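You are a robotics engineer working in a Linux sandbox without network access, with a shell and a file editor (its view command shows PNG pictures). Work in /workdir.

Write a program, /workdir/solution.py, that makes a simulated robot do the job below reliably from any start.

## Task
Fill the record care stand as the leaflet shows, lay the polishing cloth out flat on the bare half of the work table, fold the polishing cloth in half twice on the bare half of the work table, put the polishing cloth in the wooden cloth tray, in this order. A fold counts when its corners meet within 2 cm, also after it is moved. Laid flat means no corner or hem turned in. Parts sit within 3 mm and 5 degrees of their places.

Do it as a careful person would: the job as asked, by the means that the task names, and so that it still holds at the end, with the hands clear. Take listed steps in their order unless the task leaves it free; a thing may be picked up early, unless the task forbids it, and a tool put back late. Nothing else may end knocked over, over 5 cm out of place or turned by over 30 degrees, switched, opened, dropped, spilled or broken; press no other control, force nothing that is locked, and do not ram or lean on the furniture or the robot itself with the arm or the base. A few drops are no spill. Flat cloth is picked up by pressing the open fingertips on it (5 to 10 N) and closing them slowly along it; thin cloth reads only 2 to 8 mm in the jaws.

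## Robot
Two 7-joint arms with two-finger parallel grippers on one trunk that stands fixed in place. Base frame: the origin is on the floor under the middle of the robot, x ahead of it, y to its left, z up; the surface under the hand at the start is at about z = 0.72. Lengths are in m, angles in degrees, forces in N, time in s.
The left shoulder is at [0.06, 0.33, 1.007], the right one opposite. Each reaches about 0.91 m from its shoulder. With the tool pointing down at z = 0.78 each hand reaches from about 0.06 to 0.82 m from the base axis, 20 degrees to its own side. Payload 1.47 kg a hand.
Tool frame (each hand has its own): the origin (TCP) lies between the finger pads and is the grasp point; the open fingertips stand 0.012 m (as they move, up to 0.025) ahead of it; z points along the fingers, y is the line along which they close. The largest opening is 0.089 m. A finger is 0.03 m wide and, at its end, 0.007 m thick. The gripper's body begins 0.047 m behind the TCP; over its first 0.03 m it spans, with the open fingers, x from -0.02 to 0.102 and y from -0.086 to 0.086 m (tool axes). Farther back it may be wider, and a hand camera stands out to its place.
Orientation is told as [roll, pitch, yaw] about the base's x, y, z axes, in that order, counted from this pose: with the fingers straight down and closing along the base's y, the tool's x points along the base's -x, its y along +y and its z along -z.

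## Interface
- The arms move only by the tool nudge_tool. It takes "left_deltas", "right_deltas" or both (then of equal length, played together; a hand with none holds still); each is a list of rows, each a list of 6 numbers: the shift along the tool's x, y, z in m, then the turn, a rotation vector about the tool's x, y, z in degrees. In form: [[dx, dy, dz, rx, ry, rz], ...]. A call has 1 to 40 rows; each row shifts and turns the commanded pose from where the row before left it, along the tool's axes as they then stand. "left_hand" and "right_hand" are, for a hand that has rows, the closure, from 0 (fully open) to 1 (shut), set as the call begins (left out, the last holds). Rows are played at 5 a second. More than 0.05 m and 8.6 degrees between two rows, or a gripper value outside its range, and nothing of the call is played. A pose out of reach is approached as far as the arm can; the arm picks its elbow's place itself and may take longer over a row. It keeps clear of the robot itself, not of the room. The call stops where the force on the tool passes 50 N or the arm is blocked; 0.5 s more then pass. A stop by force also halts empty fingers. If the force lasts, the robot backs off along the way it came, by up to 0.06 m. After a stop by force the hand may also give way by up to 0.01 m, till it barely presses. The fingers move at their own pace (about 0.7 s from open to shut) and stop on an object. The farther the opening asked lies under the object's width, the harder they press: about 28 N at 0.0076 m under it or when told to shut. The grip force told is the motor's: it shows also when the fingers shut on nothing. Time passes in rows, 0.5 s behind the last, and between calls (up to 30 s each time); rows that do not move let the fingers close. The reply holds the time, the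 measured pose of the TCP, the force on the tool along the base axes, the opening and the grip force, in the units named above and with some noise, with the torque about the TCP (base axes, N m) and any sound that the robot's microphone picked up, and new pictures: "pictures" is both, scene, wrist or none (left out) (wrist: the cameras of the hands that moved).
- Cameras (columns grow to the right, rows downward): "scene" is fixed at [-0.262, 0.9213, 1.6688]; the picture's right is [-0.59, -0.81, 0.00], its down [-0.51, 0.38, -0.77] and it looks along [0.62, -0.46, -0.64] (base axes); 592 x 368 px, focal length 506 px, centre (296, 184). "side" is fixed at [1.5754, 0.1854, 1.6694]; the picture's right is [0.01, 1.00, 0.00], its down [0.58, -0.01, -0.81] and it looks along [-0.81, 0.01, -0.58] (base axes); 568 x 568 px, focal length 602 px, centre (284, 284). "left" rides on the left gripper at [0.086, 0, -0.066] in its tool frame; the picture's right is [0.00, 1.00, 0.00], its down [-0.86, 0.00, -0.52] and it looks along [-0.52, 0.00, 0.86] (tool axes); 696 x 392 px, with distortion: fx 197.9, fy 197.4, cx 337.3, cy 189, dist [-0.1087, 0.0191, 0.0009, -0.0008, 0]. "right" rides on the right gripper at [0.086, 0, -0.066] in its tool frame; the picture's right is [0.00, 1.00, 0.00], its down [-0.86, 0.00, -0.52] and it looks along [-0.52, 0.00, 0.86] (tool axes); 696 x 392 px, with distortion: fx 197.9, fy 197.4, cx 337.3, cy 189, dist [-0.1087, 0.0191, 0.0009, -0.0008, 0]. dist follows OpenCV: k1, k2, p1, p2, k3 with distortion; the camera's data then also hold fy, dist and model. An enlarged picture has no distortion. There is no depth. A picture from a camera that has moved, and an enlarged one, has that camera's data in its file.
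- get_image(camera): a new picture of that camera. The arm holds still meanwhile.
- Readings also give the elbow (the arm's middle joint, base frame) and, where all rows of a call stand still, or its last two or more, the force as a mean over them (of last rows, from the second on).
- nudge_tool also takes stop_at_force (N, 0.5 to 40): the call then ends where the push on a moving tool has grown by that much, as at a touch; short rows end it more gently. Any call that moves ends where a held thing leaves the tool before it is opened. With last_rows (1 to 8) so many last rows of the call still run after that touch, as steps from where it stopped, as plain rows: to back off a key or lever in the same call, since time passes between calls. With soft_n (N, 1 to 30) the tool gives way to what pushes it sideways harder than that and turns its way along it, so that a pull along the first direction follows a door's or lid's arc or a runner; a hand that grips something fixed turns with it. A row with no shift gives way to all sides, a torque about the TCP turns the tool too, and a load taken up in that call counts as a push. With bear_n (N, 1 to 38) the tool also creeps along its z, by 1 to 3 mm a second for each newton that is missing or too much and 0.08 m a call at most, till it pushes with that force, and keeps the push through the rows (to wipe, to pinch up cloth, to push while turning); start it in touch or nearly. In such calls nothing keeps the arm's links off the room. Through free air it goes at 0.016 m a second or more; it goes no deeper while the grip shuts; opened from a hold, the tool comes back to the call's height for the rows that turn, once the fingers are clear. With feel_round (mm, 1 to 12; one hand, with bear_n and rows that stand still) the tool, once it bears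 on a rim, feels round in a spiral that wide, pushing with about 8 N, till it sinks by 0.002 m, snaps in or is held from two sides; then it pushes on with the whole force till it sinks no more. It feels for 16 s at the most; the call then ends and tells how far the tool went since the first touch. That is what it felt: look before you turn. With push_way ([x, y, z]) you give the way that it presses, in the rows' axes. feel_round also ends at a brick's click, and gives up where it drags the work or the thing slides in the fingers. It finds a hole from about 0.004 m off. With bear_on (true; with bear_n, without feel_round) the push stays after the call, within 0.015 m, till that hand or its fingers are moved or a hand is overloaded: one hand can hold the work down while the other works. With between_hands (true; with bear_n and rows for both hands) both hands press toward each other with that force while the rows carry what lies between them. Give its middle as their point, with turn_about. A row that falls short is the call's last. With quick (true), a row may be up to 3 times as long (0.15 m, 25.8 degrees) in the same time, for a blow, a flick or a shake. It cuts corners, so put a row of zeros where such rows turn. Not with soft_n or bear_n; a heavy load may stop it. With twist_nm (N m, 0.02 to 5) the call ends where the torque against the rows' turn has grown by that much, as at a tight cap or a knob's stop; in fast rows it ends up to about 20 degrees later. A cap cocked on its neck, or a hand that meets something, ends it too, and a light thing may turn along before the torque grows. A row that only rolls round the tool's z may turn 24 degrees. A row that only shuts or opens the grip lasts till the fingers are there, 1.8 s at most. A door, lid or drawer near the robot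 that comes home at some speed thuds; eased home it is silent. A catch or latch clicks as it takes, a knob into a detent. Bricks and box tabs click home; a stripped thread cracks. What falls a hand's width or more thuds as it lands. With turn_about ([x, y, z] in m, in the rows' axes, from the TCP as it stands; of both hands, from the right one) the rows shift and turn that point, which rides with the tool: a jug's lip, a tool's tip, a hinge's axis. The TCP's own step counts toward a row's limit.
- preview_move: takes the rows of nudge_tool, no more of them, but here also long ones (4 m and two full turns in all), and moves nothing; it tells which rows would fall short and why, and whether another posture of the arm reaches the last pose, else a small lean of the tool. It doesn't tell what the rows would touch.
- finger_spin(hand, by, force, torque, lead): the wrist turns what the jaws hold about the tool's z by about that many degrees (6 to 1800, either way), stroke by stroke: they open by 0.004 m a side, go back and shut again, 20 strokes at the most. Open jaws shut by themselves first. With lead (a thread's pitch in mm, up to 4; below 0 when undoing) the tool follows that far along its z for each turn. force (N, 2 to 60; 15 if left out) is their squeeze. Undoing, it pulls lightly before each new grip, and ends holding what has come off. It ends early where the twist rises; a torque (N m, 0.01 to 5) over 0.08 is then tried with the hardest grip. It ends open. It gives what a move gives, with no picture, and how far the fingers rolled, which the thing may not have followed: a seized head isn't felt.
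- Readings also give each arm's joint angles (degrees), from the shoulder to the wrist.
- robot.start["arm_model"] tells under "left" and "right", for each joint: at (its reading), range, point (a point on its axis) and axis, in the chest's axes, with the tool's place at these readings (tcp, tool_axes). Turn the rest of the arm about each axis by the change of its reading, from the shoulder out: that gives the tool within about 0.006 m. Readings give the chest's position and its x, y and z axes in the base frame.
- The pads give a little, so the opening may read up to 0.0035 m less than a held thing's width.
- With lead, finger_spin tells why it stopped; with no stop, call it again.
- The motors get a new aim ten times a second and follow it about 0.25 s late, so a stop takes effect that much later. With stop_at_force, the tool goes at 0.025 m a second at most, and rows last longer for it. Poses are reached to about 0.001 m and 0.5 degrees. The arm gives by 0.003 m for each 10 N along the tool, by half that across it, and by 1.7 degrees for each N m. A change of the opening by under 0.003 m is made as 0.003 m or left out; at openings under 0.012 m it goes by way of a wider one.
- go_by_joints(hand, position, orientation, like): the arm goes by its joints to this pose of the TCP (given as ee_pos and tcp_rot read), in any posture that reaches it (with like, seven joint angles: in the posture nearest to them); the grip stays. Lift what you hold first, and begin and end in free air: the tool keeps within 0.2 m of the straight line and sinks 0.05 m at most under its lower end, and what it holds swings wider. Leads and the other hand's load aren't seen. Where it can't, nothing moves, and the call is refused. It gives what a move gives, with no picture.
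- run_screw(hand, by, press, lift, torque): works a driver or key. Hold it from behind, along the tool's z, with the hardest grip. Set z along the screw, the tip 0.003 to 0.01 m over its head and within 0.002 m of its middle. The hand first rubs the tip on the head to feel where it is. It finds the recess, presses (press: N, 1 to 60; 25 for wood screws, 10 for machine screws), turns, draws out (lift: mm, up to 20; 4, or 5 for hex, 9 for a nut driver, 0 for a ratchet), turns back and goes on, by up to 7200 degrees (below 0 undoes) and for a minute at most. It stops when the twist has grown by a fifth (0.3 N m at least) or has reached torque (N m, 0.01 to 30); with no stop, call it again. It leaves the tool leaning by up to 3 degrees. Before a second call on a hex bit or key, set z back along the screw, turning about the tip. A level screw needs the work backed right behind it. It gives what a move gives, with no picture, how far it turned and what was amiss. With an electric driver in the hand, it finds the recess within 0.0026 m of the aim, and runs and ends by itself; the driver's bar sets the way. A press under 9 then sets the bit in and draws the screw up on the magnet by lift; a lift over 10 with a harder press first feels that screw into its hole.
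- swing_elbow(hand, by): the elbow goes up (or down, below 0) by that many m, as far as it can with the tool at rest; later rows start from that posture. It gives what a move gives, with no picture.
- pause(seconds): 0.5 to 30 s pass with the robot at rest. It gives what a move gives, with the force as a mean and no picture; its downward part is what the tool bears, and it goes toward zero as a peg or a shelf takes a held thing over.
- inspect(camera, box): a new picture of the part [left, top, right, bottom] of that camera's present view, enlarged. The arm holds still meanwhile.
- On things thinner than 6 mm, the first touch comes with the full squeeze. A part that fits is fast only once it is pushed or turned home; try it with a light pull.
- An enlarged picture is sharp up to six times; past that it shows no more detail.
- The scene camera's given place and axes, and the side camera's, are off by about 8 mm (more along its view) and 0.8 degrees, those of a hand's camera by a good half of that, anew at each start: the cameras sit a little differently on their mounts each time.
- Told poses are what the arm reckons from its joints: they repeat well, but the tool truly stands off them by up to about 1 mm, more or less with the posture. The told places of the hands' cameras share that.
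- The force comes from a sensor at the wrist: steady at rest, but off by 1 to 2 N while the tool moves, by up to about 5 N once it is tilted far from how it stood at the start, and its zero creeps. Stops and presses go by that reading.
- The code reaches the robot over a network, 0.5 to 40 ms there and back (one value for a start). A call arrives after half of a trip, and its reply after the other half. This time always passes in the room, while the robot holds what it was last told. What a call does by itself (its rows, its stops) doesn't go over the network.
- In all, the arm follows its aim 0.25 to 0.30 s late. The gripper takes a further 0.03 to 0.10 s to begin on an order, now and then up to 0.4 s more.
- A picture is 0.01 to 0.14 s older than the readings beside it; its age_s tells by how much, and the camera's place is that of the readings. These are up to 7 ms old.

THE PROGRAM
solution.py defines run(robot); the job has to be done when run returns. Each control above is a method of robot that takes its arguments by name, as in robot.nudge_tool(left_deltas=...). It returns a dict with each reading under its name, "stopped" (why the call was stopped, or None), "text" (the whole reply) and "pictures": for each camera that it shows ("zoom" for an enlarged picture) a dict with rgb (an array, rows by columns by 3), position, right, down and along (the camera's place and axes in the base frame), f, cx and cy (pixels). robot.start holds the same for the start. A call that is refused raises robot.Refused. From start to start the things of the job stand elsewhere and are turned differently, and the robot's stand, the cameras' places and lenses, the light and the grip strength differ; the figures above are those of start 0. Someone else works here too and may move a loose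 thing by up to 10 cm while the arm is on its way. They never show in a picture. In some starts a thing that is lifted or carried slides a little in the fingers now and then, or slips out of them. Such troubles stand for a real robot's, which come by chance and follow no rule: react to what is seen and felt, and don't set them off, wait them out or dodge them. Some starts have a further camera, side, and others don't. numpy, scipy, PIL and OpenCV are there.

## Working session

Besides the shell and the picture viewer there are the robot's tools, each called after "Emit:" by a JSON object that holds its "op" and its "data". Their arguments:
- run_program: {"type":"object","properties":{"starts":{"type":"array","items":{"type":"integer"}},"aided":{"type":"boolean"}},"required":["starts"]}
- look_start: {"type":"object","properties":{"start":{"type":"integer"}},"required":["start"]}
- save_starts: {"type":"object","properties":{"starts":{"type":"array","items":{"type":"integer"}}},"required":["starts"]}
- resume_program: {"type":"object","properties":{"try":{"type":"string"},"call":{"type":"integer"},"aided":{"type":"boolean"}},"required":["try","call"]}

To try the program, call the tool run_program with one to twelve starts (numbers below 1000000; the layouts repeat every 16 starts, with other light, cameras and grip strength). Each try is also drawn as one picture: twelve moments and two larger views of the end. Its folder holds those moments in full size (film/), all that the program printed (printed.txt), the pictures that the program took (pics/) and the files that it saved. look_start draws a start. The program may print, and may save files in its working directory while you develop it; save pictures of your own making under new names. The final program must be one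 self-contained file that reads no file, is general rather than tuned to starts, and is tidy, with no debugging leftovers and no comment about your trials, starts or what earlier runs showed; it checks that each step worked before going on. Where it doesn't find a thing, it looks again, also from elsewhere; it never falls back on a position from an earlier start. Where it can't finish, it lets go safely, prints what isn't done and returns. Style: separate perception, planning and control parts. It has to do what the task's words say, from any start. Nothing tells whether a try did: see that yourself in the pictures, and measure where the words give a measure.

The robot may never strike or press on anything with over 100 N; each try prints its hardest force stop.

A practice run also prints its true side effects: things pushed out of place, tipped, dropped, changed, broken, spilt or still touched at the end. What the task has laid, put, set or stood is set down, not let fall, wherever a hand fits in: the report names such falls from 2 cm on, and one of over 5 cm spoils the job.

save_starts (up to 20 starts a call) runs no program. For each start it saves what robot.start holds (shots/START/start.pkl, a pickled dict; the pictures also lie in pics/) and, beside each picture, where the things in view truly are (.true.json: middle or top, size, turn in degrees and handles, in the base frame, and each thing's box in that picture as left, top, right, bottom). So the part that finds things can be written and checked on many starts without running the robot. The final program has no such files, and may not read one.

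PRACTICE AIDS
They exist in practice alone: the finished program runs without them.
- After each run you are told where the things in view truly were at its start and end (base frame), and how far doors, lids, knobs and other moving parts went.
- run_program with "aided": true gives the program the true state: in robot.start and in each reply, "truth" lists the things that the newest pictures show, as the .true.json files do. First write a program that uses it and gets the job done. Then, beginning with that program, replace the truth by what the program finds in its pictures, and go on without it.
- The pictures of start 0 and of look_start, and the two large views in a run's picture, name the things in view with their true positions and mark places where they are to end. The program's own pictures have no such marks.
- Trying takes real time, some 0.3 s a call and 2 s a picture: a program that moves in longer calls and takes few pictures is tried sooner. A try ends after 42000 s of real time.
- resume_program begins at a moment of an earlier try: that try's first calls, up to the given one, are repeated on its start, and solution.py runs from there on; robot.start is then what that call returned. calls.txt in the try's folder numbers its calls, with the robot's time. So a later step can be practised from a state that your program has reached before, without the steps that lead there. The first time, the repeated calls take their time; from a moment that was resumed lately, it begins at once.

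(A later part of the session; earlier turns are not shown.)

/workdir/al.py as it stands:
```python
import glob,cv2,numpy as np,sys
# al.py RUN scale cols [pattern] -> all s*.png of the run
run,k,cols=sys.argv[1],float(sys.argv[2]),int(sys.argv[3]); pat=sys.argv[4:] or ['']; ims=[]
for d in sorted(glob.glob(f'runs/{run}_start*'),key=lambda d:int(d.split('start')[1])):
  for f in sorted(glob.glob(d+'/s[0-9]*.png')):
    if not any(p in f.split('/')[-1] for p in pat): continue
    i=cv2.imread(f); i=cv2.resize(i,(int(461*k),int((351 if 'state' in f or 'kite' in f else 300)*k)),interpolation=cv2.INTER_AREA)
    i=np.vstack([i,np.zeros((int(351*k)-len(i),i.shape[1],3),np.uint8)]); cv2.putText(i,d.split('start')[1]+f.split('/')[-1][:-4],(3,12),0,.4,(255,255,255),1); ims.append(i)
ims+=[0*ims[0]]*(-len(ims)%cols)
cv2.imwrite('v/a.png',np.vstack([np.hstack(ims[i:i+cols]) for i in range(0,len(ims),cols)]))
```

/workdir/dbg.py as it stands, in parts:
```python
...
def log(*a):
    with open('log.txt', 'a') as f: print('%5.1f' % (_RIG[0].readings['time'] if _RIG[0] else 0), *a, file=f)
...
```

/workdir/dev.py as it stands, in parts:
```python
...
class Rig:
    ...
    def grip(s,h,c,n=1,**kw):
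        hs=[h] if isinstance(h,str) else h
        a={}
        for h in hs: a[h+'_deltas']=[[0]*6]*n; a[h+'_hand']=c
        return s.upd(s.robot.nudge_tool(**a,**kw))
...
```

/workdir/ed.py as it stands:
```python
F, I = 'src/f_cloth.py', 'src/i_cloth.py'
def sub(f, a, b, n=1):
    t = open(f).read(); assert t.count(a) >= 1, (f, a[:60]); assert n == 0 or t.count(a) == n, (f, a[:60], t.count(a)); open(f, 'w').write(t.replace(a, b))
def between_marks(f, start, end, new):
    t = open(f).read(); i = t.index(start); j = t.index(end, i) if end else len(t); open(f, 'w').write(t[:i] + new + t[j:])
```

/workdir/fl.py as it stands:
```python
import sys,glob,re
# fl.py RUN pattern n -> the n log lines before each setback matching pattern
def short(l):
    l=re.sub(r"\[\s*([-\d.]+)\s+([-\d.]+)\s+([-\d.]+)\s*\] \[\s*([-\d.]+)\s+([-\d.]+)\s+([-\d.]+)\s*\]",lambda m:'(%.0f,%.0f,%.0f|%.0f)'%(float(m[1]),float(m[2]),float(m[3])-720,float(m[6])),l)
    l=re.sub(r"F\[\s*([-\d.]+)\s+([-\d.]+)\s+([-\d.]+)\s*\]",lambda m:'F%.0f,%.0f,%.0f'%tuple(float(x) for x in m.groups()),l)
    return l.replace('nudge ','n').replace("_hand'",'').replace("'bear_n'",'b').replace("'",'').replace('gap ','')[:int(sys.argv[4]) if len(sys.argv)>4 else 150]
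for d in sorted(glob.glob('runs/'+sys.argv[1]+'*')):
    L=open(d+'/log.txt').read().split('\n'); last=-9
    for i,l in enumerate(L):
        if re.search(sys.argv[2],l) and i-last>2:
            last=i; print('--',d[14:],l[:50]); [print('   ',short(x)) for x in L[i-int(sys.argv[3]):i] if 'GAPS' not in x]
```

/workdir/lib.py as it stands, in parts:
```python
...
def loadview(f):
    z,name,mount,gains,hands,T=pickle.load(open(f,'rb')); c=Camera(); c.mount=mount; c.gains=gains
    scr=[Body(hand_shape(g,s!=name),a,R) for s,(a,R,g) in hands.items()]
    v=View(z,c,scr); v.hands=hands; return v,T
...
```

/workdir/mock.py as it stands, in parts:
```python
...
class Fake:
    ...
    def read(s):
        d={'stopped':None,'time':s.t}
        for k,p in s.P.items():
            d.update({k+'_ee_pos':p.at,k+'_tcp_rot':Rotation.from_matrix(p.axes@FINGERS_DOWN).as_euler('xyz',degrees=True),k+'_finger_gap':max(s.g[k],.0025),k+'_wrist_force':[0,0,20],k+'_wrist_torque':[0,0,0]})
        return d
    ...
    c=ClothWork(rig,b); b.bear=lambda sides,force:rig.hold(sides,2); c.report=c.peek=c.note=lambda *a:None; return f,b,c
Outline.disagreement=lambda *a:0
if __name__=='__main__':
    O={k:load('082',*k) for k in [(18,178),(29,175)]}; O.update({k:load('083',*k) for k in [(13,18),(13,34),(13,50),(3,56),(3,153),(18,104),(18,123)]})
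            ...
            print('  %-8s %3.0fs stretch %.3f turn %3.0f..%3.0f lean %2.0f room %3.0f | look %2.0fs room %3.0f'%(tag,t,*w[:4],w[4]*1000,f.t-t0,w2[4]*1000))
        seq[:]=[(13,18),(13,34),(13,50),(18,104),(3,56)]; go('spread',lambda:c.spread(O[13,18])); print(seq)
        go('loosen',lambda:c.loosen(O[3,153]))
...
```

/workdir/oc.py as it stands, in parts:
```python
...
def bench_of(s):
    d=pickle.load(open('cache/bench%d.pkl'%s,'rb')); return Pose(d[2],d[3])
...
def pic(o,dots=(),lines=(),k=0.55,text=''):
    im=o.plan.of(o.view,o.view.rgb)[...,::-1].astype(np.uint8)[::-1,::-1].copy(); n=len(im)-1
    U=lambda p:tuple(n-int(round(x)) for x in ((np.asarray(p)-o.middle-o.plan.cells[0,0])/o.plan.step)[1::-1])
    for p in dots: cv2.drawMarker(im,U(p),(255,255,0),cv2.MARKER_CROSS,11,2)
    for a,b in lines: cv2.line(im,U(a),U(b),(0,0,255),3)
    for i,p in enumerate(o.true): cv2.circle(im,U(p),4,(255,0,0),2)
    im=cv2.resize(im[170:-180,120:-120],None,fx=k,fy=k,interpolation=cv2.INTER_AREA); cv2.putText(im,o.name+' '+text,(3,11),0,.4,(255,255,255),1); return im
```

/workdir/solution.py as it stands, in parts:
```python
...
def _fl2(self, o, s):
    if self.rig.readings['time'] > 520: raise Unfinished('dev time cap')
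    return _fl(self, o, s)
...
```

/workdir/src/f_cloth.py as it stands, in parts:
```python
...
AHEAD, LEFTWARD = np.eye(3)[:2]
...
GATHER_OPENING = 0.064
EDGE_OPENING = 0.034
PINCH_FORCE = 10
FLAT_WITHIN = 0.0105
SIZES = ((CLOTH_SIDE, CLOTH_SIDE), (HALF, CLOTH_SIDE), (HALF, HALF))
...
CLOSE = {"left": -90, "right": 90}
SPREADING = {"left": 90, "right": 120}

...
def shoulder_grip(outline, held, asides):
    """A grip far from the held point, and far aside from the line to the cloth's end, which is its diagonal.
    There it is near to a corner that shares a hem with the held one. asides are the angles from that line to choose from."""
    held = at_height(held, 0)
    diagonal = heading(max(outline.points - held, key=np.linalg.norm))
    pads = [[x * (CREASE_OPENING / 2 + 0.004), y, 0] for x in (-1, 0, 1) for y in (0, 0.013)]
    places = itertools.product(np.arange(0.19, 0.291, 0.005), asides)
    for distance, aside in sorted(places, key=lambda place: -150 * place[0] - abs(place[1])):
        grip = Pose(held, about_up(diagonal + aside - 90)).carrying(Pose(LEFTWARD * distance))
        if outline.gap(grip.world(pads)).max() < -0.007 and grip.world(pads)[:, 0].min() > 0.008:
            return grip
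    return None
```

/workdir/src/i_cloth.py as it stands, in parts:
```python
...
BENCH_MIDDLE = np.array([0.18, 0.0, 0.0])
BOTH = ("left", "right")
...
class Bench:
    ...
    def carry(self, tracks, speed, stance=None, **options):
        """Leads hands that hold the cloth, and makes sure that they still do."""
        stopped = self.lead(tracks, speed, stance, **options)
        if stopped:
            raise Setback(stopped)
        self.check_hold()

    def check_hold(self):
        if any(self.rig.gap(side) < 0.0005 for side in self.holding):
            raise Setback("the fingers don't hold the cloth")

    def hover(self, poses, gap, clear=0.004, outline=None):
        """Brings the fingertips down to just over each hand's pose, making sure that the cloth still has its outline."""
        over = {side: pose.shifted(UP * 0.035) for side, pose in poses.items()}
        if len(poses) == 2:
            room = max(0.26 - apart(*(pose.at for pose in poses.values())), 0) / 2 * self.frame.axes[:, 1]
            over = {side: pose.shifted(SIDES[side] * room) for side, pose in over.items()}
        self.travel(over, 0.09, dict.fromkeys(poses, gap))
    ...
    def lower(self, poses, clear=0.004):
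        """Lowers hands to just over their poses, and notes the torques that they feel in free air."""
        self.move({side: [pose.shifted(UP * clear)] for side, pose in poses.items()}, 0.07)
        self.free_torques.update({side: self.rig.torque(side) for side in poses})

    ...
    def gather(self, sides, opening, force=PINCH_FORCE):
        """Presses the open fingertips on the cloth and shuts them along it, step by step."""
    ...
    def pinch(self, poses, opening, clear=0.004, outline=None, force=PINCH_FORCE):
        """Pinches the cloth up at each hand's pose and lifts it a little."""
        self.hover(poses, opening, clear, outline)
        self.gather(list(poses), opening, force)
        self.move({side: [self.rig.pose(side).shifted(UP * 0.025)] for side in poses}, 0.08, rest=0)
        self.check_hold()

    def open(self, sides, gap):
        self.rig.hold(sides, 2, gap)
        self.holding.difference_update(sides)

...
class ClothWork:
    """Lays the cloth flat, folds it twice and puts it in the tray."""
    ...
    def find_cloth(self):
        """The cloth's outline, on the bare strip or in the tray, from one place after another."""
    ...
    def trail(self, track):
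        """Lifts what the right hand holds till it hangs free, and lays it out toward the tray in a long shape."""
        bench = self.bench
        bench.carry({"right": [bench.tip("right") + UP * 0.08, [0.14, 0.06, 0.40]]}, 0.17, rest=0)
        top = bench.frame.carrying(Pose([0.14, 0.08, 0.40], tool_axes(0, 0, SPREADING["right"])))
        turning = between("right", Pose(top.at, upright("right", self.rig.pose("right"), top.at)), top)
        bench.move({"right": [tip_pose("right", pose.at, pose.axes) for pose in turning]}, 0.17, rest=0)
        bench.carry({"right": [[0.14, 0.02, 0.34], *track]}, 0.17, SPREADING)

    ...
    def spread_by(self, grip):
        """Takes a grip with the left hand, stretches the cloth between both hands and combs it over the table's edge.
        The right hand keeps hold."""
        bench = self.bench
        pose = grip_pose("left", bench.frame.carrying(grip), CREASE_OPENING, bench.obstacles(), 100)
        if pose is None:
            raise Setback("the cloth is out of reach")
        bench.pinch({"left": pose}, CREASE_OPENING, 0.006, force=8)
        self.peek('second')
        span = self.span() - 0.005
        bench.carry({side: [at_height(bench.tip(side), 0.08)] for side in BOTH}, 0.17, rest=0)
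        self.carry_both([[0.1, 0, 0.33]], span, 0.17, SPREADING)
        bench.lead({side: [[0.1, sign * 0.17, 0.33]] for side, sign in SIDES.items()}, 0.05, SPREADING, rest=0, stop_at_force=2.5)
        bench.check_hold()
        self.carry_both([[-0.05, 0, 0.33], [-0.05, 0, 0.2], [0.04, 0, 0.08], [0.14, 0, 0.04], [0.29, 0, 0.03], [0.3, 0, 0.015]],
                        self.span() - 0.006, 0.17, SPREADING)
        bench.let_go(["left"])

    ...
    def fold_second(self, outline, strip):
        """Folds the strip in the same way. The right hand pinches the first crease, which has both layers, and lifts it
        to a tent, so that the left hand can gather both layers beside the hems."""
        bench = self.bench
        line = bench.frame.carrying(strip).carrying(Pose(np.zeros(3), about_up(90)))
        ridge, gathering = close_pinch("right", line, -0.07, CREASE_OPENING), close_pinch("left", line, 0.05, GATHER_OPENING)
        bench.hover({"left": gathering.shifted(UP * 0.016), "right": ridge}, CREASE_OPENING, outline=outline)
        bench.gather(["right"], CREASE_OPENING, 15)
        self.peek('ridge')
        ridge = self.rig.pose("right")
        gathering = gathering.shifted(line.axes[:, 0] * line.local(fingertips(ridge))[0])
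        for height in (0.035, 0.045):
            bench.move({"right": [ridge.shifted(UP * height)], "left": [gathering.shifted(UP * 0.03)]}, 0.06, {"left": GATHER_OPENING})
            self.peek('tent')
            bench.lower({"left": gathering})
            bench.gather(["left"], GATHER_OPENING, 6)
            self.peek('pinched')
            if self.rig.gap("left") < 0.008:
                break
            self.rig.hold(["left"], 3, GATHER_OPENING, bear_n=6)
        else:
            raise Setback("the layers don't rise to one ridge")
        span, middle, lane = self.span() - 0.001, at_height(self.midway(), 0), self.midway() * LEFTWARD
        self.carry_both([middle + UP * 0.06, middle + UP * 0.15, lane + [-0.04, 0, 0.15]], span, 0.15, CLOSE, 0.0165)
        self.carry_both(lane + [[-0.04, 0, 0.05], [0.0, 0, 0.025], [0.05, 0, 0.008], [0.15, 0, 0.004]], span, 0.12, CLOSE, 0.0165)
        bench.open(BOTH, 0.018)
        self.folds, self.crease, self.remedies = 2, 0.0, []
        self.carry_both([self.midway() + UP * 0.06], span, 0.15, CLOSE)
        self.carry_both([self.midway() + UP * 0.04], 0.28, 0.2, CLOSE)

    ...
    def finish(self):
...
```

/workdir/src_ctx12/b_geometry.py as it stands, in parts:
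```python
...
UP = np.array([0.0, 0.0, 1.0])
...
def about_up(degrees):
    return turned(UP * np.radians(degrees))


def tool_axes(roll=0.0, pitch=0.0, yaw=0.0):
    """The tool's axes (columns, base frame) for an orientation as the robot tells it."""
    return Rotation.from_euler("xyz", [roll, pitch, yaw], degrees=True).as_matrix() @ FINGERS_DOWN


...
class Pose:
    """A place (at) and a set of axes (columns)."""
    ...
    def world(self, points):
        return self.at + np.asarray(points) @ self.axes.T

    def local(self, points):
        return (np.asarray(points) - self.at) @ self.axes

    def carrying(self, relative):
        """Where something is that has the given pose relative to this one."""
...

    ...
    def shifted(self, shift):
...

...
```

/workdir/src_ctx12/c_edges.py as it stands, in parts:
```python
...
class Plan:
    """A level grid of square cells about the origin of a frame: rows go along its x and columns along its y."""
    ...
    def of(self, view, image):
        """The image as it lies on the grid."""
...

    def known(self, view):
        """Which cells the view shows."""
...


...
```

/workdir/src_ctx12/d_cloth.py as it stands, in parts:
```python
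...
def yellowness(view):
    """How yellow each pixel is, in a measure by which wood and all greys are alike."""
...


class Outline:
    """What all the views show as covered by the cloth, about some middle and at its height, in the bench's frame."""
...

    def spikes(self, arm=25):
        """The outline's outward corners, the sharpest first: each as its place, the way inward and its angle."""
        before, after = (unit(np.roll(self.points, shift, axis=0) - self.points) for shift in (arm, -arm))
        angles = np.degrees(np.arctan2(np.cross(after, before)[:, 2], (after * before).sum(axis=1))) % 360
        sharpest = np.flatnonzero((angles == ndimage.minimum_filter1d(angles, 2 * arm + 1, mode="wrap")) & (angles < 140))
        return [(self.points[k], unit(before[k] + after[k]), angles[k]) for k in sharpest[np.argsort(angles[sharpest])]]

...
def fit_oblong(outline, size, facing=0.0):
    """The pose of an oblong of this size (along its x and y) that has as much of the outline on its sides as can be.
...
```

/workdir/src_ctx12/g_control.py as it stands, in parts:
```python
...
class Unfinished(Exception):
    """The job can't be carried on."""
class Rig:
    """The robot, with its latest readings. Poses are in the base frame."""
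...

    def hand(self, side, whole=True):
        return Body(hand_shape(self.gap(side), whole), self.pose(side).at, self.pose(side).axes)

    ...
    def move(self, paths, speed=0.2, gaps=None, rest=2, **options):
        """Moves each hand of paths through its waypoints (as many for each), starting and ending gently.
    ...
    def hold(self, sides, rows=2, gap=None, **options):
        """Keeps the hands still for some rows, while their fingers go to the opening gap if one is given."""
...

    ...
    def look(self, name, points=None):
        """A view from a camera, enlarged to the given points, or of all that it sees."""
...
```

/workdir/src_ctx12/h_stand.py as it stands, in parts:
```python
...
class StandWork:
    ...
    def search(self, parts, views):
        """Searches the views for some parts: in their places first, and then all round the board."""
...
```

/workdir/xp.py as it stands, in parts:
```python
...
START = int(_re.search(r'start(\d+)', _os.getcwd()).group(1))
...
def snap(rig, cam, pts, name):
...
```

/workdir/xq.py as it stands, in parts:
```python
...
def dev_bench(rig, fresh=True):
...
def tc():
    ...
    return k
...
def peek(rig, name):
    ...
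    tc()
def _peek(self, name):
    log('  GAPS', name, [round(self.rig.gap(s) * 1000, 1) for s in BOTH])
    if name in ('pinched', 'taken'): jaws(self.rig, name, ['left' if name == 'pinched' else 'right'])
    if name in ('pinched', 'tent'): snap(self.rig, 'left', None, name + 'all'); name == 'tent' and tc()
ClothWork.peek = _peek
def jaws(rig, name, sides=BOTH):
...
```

View /workdir/v/a.png

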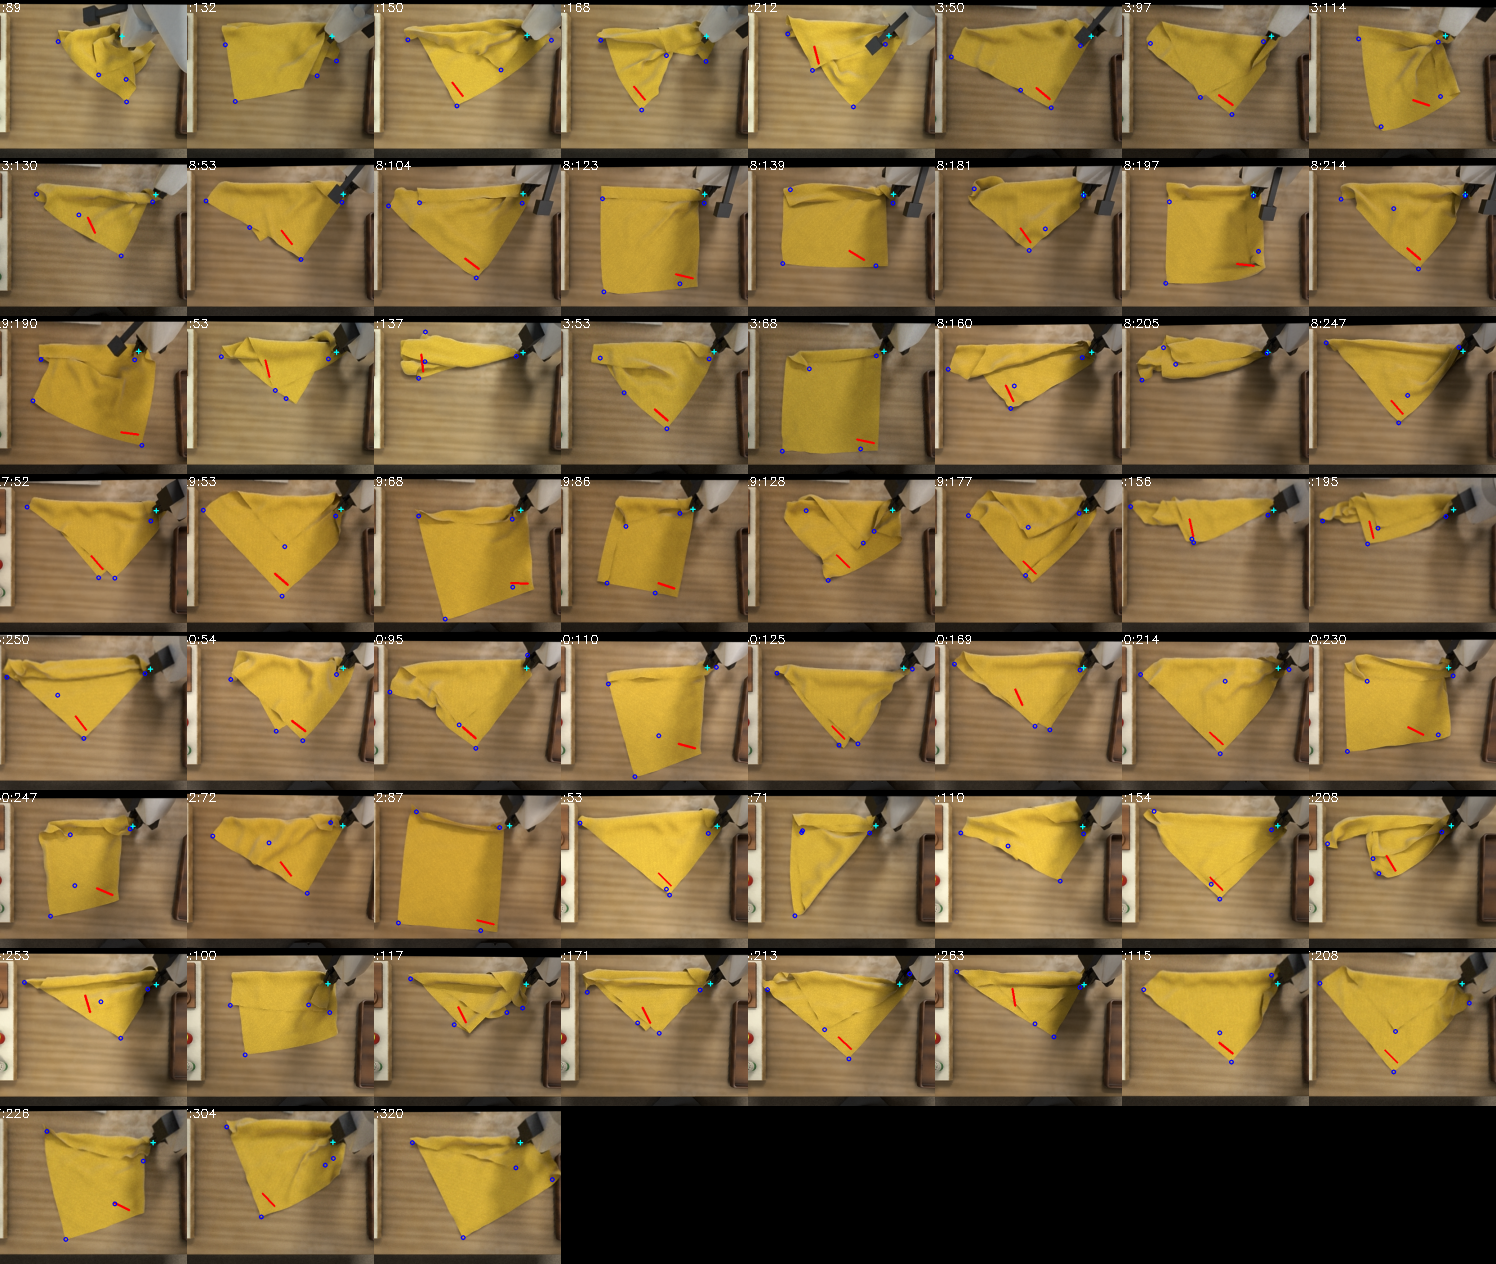

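```bash
cd /workdir && for s in 13 32 25 27 1; do echo "== $s"; sed -n '/> fold_second/,/SEEN/p' runs/085_start$s/log.txt | grep -E "GAPS|SEEN|TRUE" | cut -c1-190 | awk '!a[$0]++' | head -8; done; python al.py 085 0.62 5 tentall pinchedall pinched_left
```

```text
== 13
341.3   GAPS ridge [46.0, 3.9]
343.2   GAPS tent [63.9, 3.9]
343.2   TRUE [[18, 7, 10], [320, 25, 9], [324, 25, 1], [25, 2, 8]] open 0.47 top 42 sides [  9. 302.   9. 300.] MEET 307
360.8   GAPS pinched [5.3, 3.9]
360.8   TRUE [[49, 26, 10], [295, 37, 8], [299, 37, 1], [54, 20, 8]] open 0.4 top 42 sides [  8. 246.   8. 246.] MEET 250
383.1   SEEN f2 area 0.25 [ 98.7 -39.7] -3.4 sides [-3. -2. -3. -2.] [0. 2. 1. 1.] corners [-1.  3.  2.  2.] excess [3.5 0.3]
== 32
329.9   GAPS ridge [45.6, 2.7]
331.8   GAPS tent [63.6, 2.7]
331.8   TRUE [[21, 9, 11], [321, 25, 2], [321, 20, 2], [24, 8, 9]] open 0.46 top 41 sides [  4. 301.   5. 297.] MEET 301
342.7   GAPS pinched [3.9, 2.7]
342.7   TRUE [[52, 32, 10], [295, 38, 2], [298, 33, 2], [55, 30, 8]] open 0.41 top 41 sides [  4. 243.   6. 243.] MEET 246
365.1   SEEN f2 area 0.26 [100.4 -42.4] -1.3 sides [-3. -5. -3. -2.] [ 1.  2. -2.  0.] corners [-2.  1.  1. -1.] excess [4.4 3.9]
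== 25
281.3   GAPS ridge [46.0, 2.9]
283.3   GAPS tent [64.0, 2.9]
283.3   TRUE [[23, 11, 10], [320, 24, 4], [327, 25, 1], [28, 9, 8]] open 0.47 top 41 sides [  6. 297.   8. 299.] MEET 304
293.5   GAPS pinched [6.8, 2.9]
293.5   TRUE [[50, 28, 10], [289, 37, 5], [307, 35, 1], [54, 24, 8]] open 0.41 top 41 sides [  6. 239.  19. 253.] MEET 257
316.4   SEEN f2 area 0.25 [103.6 -40.9] -2.3 sides [-3. -3. -4. -2.] [-0.  4. -1.  2.] corners [-2.  3.  3.  0.] excess [4.2 0.2]
== 27
457.3   GAPS ridge [46.1, 3.5]
459.3   GAPS tent [64.0, 3.5]
459.3   TRUE [[324, 25, 1], [320, 27, 1], [20, 11, 6], [25, 13, 7]] open 0.47 top 39 sides [299.   4. 300.   5.] MEET 304
471.6   GAPS pinched [3.2, 3.5]
471.6   TRUE [[295, 44, 1], [308, 33, 1], [39, 22, 6], [54, 32, 4]] open 0.43 top 39 sides [241.  17. 269.  18.] MEET 269
494.2   SEEN f2 area 0.27 [ 92.6 -39.2] -0.2 sides [-9. -2. -7. -2.] [-4.  3. -2.  1.] corners [2. 3. 1. 7.] excess [12.4  2. ]
== 1
541.6   GAPS ridge [46.0, 4.0]
543.6   GAPS tent [64.0, 4.0]
543.6   TRUE [[326, 24, 7], [321, 24, 5], [23, 9, 1], [26, 11, 1]] open 0.47 top 40 sides [300.   5. 298.   4.] MEET 303
558.4   GAPS pinched [11.2, 4.0]
558.4   TRUE [[301, 36, 7], [299, 34, 6], [46, 22, 1], [53, 27, 1]] open 0.41 top 39 sides [248.   3. 253.   9.] MEET 255
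562.0   GAPS tent [64.0, 4.0]
562.0   TRUE [[322, 20, 7], [320, 18, 5], [31, 2, 1], [36, 6, 1]] open 0.44 top 61 sides [286.   3. 289.   6.] MEET 292
575.2   GAPS pinched [9.6, 4.0]
```

View /workdir/v/a.png

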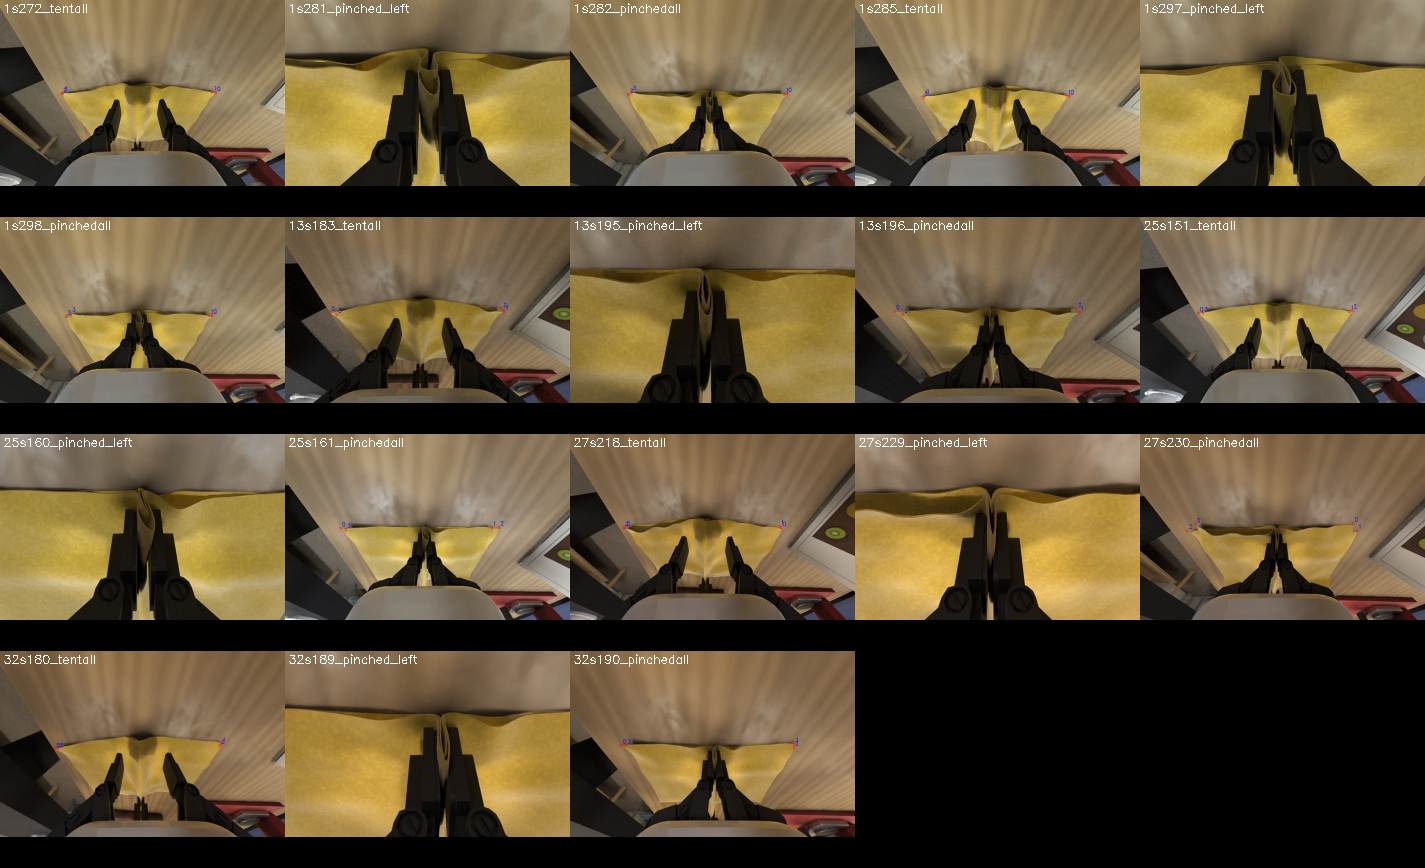

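```bash
cd /workdir && cat > t2.py <<'E'
from oc import *
import re
ims=[]
for s in (13,32,25,27,1):
    d=f'runs/085_start{s}'; L=open(d+'/log.txt').read().split('\n'); i=[k for k,l in enumerate(L) if '> fold_second' in l][0]
    first=[int(re.search(r'#(\d+)',l)[1]) for l in L[i:] if 'look' in l][0]
    ns=[first]+[int(re.search(r'/s(\d+)_',f)[1]) for f in sorted(glob.glob(d+'/s*_pinchedall.png'))]
    for n in ns:
        v,T=loadview(f'{d}/v{n:03d}.pkl'); fr=bench_of(s); o=Outline([v],fr,np.array([.175,-.04,.004])); o.view=v; o.true=fr.local(np.array(T['polishing cloth']['own_corners'])); o.name=f'{s}:{n}'
        p=o.points[o.points[:,1]>-0.01]; print(s,n,'seen %.0f %.0f  len %.0f'%(p[:,0].min()*1000,p[:,0].max()*1000,np.ptp(p[:,0])*1000),'true %.0f %.0f len %.0f'%(o.true[:,0].min()*1000,o.true[:,0].max()*1000,np.ptp(o.true[:,0])*1000),(o.true[:,2]*1000).round())
        ims.append(pic(o,o.points[::25],[],0.7)[:,60:240])
ims+=[0*ims[0]]*(-len(ims)%6)
cv2.imwrite('v/a.png',np.vstack([np.hstack(ims[i:i+6]) for i in range(0,len(ims),6)]))
E
python t2.py; python fl.py 085_start1/ "GAPS pinched" 8 170 2>/dev/null | head -12; sed -n '/> fold_second/,/GAPS pinched/p' runs/085_start27/log.txt | tail -9 | cut -c1-150
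```

```text
13 172 seen 150 207  len 58 true 13 327 len 314 [10. 10.  1.  8.]
13 196 seen 41 165  len 124 true 49 299 len 250 [10.  8.  1.  8.]
32 170 seen 158 216  len 58 true 13 328 len 315 [10.  3.  2.  8.]
32 190 seen 46 157  len 111 true 52 298 len 246 [10.  2.  2.  8.]
25 140 seen 150 216  len 66 true 13 330 len 317 [10.  4.  1.  8.]
25 161 seen 45 165  len 121 true 50 307 len 257 [10.  5.  1.  8.]
27 209 seen 150 207  len 58 true 13 327 len 314 [1. 1. 6. 7.]
27 230 seen 182 309  len 128 true 39 308 len 269 [1. 1. 6. 4.]
1 261 seen 150 207  len 58 true 16 328 len 312 [7. 5. 1. 1.]
1 282 seen 48 157  len 109 true 46 301 len 255 [7. 6. 1. 1.]
1 298 seen 57 156  len 99 true 56 299 len 243 [7. 5. 1. 1.]
463.3 #221 nudge 3 {'bear_n': 6} l [647.9 111.6 742.3] [ -0.1   0.2 -87.3] gap 64.8 g2 F[-0.8  0.1  5.6] 
464.5 #222 nudge 3 {'bear_n': 6} l [648.2 111.3 742.3] [ -0.1   0.2 -87.3] gap 64.8 g2 F[-1.   0.1  5.8] 
465.7 #223 nudge 3 {'left_hand': 0.37, 'bear_n': 6} l [648.2 111.1 744.4] [  0.2   0.2 -87.3] gap 55.7 g2 F[0.  0.5 6.8] 
466.9 #224 nudge 3 {'left_hand': 0.46, 'bear_n': 6} l [649.  111.5 746. ] [  0.1   0.  -87.4] gap 44.8 g1 F[1.6 0.  6.1] 
468.0 #225 nudge 3 {'left_hand': 0.55, 'bear_n': 6} l [649.3 111.1 746.8] [  0.1  -0.2 -87.4] gap 38.4 g1 F[1.  0.7 6.4] 
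469.2 #226 nudge 3 {'left_hand': 0.64, 'bear_n': 6} l [648.8 110.7 747.4] [  0.2  -0.1 -87.4] gap 30.7 g2 F[ 0.4 -0.4  6.4] 
470.4 #227 nudge 3 {'left_hand': 0.73, 'bear_n': 6} l [649.1 111.1 747.8] [  0.1  -0.3 -87.4] gap 21.1 g1 F[0.1 0.1 6.2] 
471.6 #228 nudge 3 {'left_hand': 1.0, 'bear_n': 6} l [648.  111.1 747.1] [  0.1   0.  -87.5] gap 3.2 g8 F[-1.1  0.2  5.6] 
471.6   GAPS pinched [3.2, 3.5]
```

View /workdir/v/a.png

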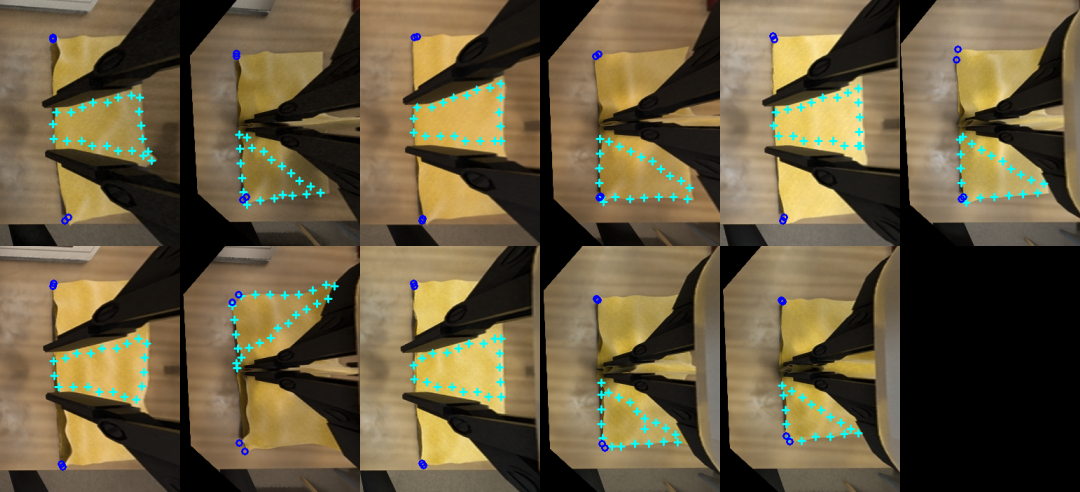

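```bash
cd /workdir && cat > t2.py <<'E'
from oc import *
import re
def ends(view,line,y,least):
    plan=Plan(line.shifted(UP*.004),0.2,0.001); cov=plan.known(view)&(plan.of(view,yellowness(view))>least)
    band=np.abs(plan.cells[0,:,1]-y)<0.008; x=plan.cells[:,0,0][cov[:,band].mean(axis=1)>.5]; return np.array([x.min(),x.max()])
for s in (13,32,25,27,1):
    d=f'runs/085_start{s}'; L=open(d+'/log.txt').read().split('\n'); i=[k for k,l in enumerate(L) if '> fold_second' in l][0]
    first=[int(re.search(r'#(\d+)',l)[1]) for l in L[i:] if 'look' in l][0]; prev=[int(re.search(r'#(\d+)',l)[1]) for l in L[:i] if 'look' in l][-1]
    v,T=loadview(f'{d}/v{prev:03d}.pkl'); fr=bench_of(s); o=Outline([v],fr,BENCH_MIDDLE+UP*.004); st=fit_oblong(o,SIZES[1],-90); line=fr.carrying(st).carrying(Pose(np.zeros(3),about_up(90)))
    ns=[first]+[int(re.search(r'/s(\d+)_',f)[1]) for f in sorted(glob.glob(d+'/s*_pinchedall.png'))]
    for n in ns:
        v,T=loadview(f'{d}/v{n:03d}.pkl'); t=line.local(np.array(T['polishing cloth']['own_corners']))
        print(s,n,[(ends(v,line,y,o.least_tint)*1000).round().tolist() for y in (.03,.05,.065)],'true',np.sort((t[:,0]*1000).round()))
E
python t2.py
```

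```text
13 172 [[-155.0, 157.0], [-157.0, 155.0], [-159.0, 154.0]] true [-156. -151.  154.  158.]
13 196 [[-121.0, 129.0], [-123.0, 126.0], [-125.0, 126.0]] true [-120. -116.  126.  130.]
32 170 [[-157.0, 158.0], [-154.0, 156.0], [-157.0, 156.0]] true [-159. -156.  155.  156.]
32 190 [[-123.0, 127.0], [-120.0, 125.0], [-120.0, 124.0]] true [-120. -117.  123.  126.]
25 140 [[-155.0, 156.0], [-157.0, 155.0], [-162.0, 156.0]] true [-158. -153.  153.  159.]
25 161 [[-121.0, 130.0], [-123.0, 133.0], [-127.0, 133.0]] true [-121. -118.  118.  136.]
27 209 [[-155.0, 159.0], [-156.0, 156.0], [-152.0, 156.0]] true [-158. -153.  151.  156.]
27 230 [[-129.0, 136.0], [-127.0, 136.0], [-129.0, 134.0]] true [-132. -117.  124.  137.]
1 261 [[-153.0, 156.0], [-156.0, 158.0], [-155.0, 156.0]] true [-156. -153.  151.  156.]
1 282 [[-122.0, 130.0], [-125.0, 130.0], [-122.0, 130.0]] true [-126. -119.  127.  129.]
1 298 [[-113.0, 127.0], [-115.0, 126.0], [-101.0, 97.0]] true [-117. -106.  125.  127.]
```

```bash
cd /workdir && python - <<'E'
from ed import *
D='src/d_cloth.py'
sub(D,'''    def spikes(self, arm=25):''','''    def later_length(self, view, line):
        """How long a later view shows the cloth to be along the x of a frame in the base frame."""
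        plan = Plan(line.shifted(UP * 0.004), 0.2, 0.001)
        covered = plan.known(view) & (plan.of(view, yellowness(view)) > self.least_tint)
        places = plan.cells[covered[:, np.abs(plan.cells[0, :, 1]) < 0.008].mean(axis=1) > 0.5, 0, 0]
        return float(np.ptp(places)) if len(places) else 0.0

    def spikes(self, arm=25):''')
between_marks(I,'        for height in (0.035, 0.045):','        span, middle, lane =','''        for attempt, force in enumerate((PINCH_FORCE, 14, 14)):
            if attempt:
                self.rig.hold(["left"], 4, 0.08, bear_n=PINCH_FORCE)
                bench.move({"right": [ridge.shifted(UP * 0.01)], "left": [gathering.shifted(UP * 0.03)]}, 0.06, rest=0)
            bench.move({"right": [ridge.shifted(UP * 0.035)], "left": [gathering.shifted(UP * 0.03)]}, 0.06, {"left": GATHER_OPENING})
            self.peek('tent')
            bench.lower({"left": gathering})
            bench.gather(["left"], GATHER_OPENING, force)
            length = outline.later_length(self.rig.look("left"), line.carrying(Pose(LEFTWARD * 0.05))) - self.rig.gap("left")
            self.peek('pinched', length)
            if abs(length - GATHERED_LENGTH) < 0.0055:
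                break
''')
sub(F,'EDGE_OPENING = 0.034\n','GATHERED_LENGTH = 0.2425\nEDGE_OPENING = 0.034\n')
sub(I,'''        self.check_hold()
        self.firm_up(sides, force)
''','''        self.check_hold()

    def firm_up(self, side, force):
        """Shuts the fingers anew on the ridge that they have raised, if they don't squeeze it."""
        for _ in range(2):
            if self.rig.grip(side) < 15:
                self.rig.hold([side], 1, bear_n=force)
            if self.rig.grip(side) >= 15:
                break
            for gap in (0.014, 0.0):
                self.rig.hold([side], 2, gap, bear_n=force)
''')
sub(I,'''        self.gather(list(poses), opening, force)
''','''        self.gather(list(poses), opening, force)
        if len(poses) == 1:
            self.firm_up(*poses, force)
''')
sub('src/g_control.py','''    def hand(self''','''    def grip(self, side):
        return self.readings[f"{side}_grip_force"]

    def hand(self''')
sub(F,'SPREADING = {"left": 90, "right": 120}','TRAILING = {"right": 120}\nSPREADING = {"left": 90, "right": 225}')
sub(I,'tool_axes(0, 0, SPREADING["right"])','tool_axes(0, 0, TRAILING["right"])')
sub(I,'''        bench.carry({"right": [[0.14, 0.02, 0.34], *track]}, 0.17, SPREADING)''','''        self.peek('top')
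        bench.carry({"right": [[0.14, 0.02, 0.34], *track]}, 0.17, TRAILING)''')
sub(I,'''stop_at_force=2.5)
        bench.check_hold()
''','''stop_at_force=2.5)
        bench.check_hold()
        self.peek('stretched')
''')
sub(F,'np.arange(0.19, 0.291, 0.005)','np.arange(0.18, 0.291, 0.005)')
between_marks('xq.py','def _peek(','ClothWork.peek','''def _peek(self, name, v=0):
    log('  GAPS', name, [(round(self.rig.gap(s) * 1000, 1), round(self.rig.grip(s))) for s in BOTH], 'LEN %.0f' % (v * 1000) if v else '')
    if name in ('pinched', 'taken'): jaws(self.rig, name, ['left' if name == 'pinched' else 'right'])
    if name in ('top', 'stretched'): snap(self.rig, 'side' if 'side' in self.rig.lenses else 'scene', self.bench.frame.world([[x, y, z] for x in (0.05, 0.2) for y in (-0.2, 0.2) for z in (0, .42)]), name); tc()
''')
E
cat > e2.py <<'E'
CAP = 300
if START in (1, 3, 5, 25, 30, 32): SPREADING["right"] = 120
_tns0 = ClothWork.take_next_step
def _capped(self):
    if self.rig.readings['time'] > CAP + (0, 30, 50)[self.folds]: self.report(self.find_cloth()); raise Unfinished('dev time cap')
    return _tns0(self)
ClothWork.take_next_step = _capped
def run(robot):
    rig = Rig(robot); b = dev_bench(rig, True); c = ClothWork(rig, b)
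    try: c.finish(); log('FINISHED')
    except Unfinished as e: log('UNFINISHED', e)
    tc()
E
python - <<'E'
from ed import *
sub('xq.py',"if self.rig.readings['time'] > 520:","if self.rig.readings['time'] > 99999:")
sub('mock.py',"k+'_wrist_force'","k+'_grip_force':5,k+'_wrist_force'")
sub('mock.py',"Outline.disagreement=lambda *a:0","Outline.disagreement=lambda *a:0\nOutline.later_length=lambda *a:0")
sub('mock.py',"seq[:]=[(13,18),(13,34),(13,50),(18,104),(3,56)]","seq[:]=[(13,18),(13,34),(13,50),(18,123),(3,56)]")
E
cat build.py; grep -n "^def loadview" -B12 lib.py | head -20; python build.py xp.py xq.py e2.py; python mock.py; grep "SEEN" runs/085_start25/log.txt | cut -c1-30
```

```text
import glob,sys
# build.py final | build.py [extra files...]
parts=[open(f).read().strip('\n') for f in sorted(glob.glob('/workdir/src/*.py'))]
text='\n\n\n'.join(parts)+'\n'
if sys.argv[1:]!=['final']:
    for f in sys.argv[1:]: text+='\n\n'+open(f).read()
    text+=open('/workdir/dbg.py').read()
open('/workdir/solution.py','w').write(text); compile(text,'solution.py','exec'); print(len(text.splitlines()),'lines')
2-for _f in sorted(glob.glob('/workdir/src/*.py')): exec(compile(open(_f).read(),_f,'exec'))
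3-np.set_printoptions(precision=2,suppress=True,linewidth=170)
4-def draw(view,bs,k=1.0):
5-    im=cv2.resize(view.rgb[...,::-1].astype(np.uint8),None,fx=k,fy=k,interpolation=cv2.INTER_CUBIC)
6-    for b in bs:
7-        m=EdgeMatches(view,b,[o for o in bs if o is not b],0.001)
8-        for u,w in zip(view.project(b.world(m.points)),m.weights): cv2.circle(im,tuple(int(x) for x in np.round((u+.5)*k-.5)),1 if k>1 else 0,(0,255,0) if w>.3 else (255,0,255),-1)
9-    return im
10-def undist(p):
11-    if 'dist' not in p: return p
12-    K=np.array([[p['f'],0,p['cx']-.5],[0,p['fy'],p['cy']-.5],[0,0,1]]); K2=K.copy(); K2[0,0]=K2[1,1]=p['f']*.88
13-    q=dict(p); q['rgb']=cv2.undistort(p['rgb'],K,np.array(p['dist']),None,K2); q['f']=K2[0,0]; return q
14:def loadview(f):
2371 lines
(0.47, 0.48)
 34.1   SEEN f0 area 0.20 [127
115.9   SEEN f0 area 0.84 [216
172.0   SEEN f0 area 1.00 [164
205.7   SEEN f0 area 1.01 [170
239.6   SEEN f1 area 0.51 [95.
258.7   SEEN f1 area 0.50 [175
316.4   SEEN f2 area 0.25 [103
335.5   SEEN f2 area 0.26 [128
366.2   SEEN f2 area 0.26 [ 13Traceback (most recent call last):
  File "<stdin>", line 2, in <module>
  File "/workdir/ed.py", line 3, in sub
    t = open(f).read(); assert t.count(a) >= 1, (f, a[:60]); assert n == 0 or t.count(a) == n, (f, a[:60], t.count(a)); open(f, 'w').write(t.replace(a, b))
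                               ^^^^^^^^^^^^^^^
AssertionError: ('xq.py', "if self.rig.readings['time'] > 520:")
Traceback (most recent call last):
  File "/workdir/mock.py", line 41, in <module>
    seq[:]=[(13,18),(13,34),(13,50),(18,104),(3,56)]; go('spread',lambda:c.spread(O[13,18])); print(seq)
                                                      ~~^^^^^^^^^^^^^^^^^^^^^^^^^^^^^^^^^^^^
  File "/workdir/mock.py", line 37, in go
    try: fn()
         ~~^^
  File "/workdir/mock.py", line 41, in <lambda>
    seq[:]=[(13,18),(13,34),(13,50),(18,104),(3,56)]; go('spread',lambda:c.spread(O[13,18])); print(seq)
                                                                         ~~~~~~~~^^^^^^^^^^
  File "/workdir/src/i_cloth.py", line 341, in spread
    self.take_by(tip_grips(self.observe((0, 1), outline.middle), bench.tray_lane(), self.tail), 0.008)
    ~~~~~~~~~~~~^^^^^^^^^^^^^^^^^^^^^^^^^^^^^^^^^^^^^^^^^^^^^^^^^^^^^^^^^^^^^^^^^^^^^^^^^^^^^^^^^^^^^^
  File "/workdir/src/i_cloth.py", line 294, in take_by
    bench.pinch({"right": choices[-1][0]}, choices[-1][1], clear, force=force)
    ~~~~~~~~~~~^^^^^^^^^^^^^^^^^^^^^^^^^^^^^^^^^^^^^^^^^^^^^^^^^^^^^^^^^^^^^^^
  File "/workdir/src/i_cloth.py", line 181, in pinch
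    self.firm_up(*poses, force)
    ~~~~~~~~~~~~^^^^^^^^^^^^^^^
  File "/workdir/src/i_cloth.py", line 169, in firm_up
    if self.rig.grip(side) < 15:
       ~~~~~~~~~~~~~^^^^^^
  File "/workdir/src/g_control.py", line 34, in grip
    return self.readings[f"{side}_grip_force"]
           ~~~~~~~~~~~~~^^^^^^^^^^^^^^^^^^^^^^
KeyError: 'right_grip_force'
```

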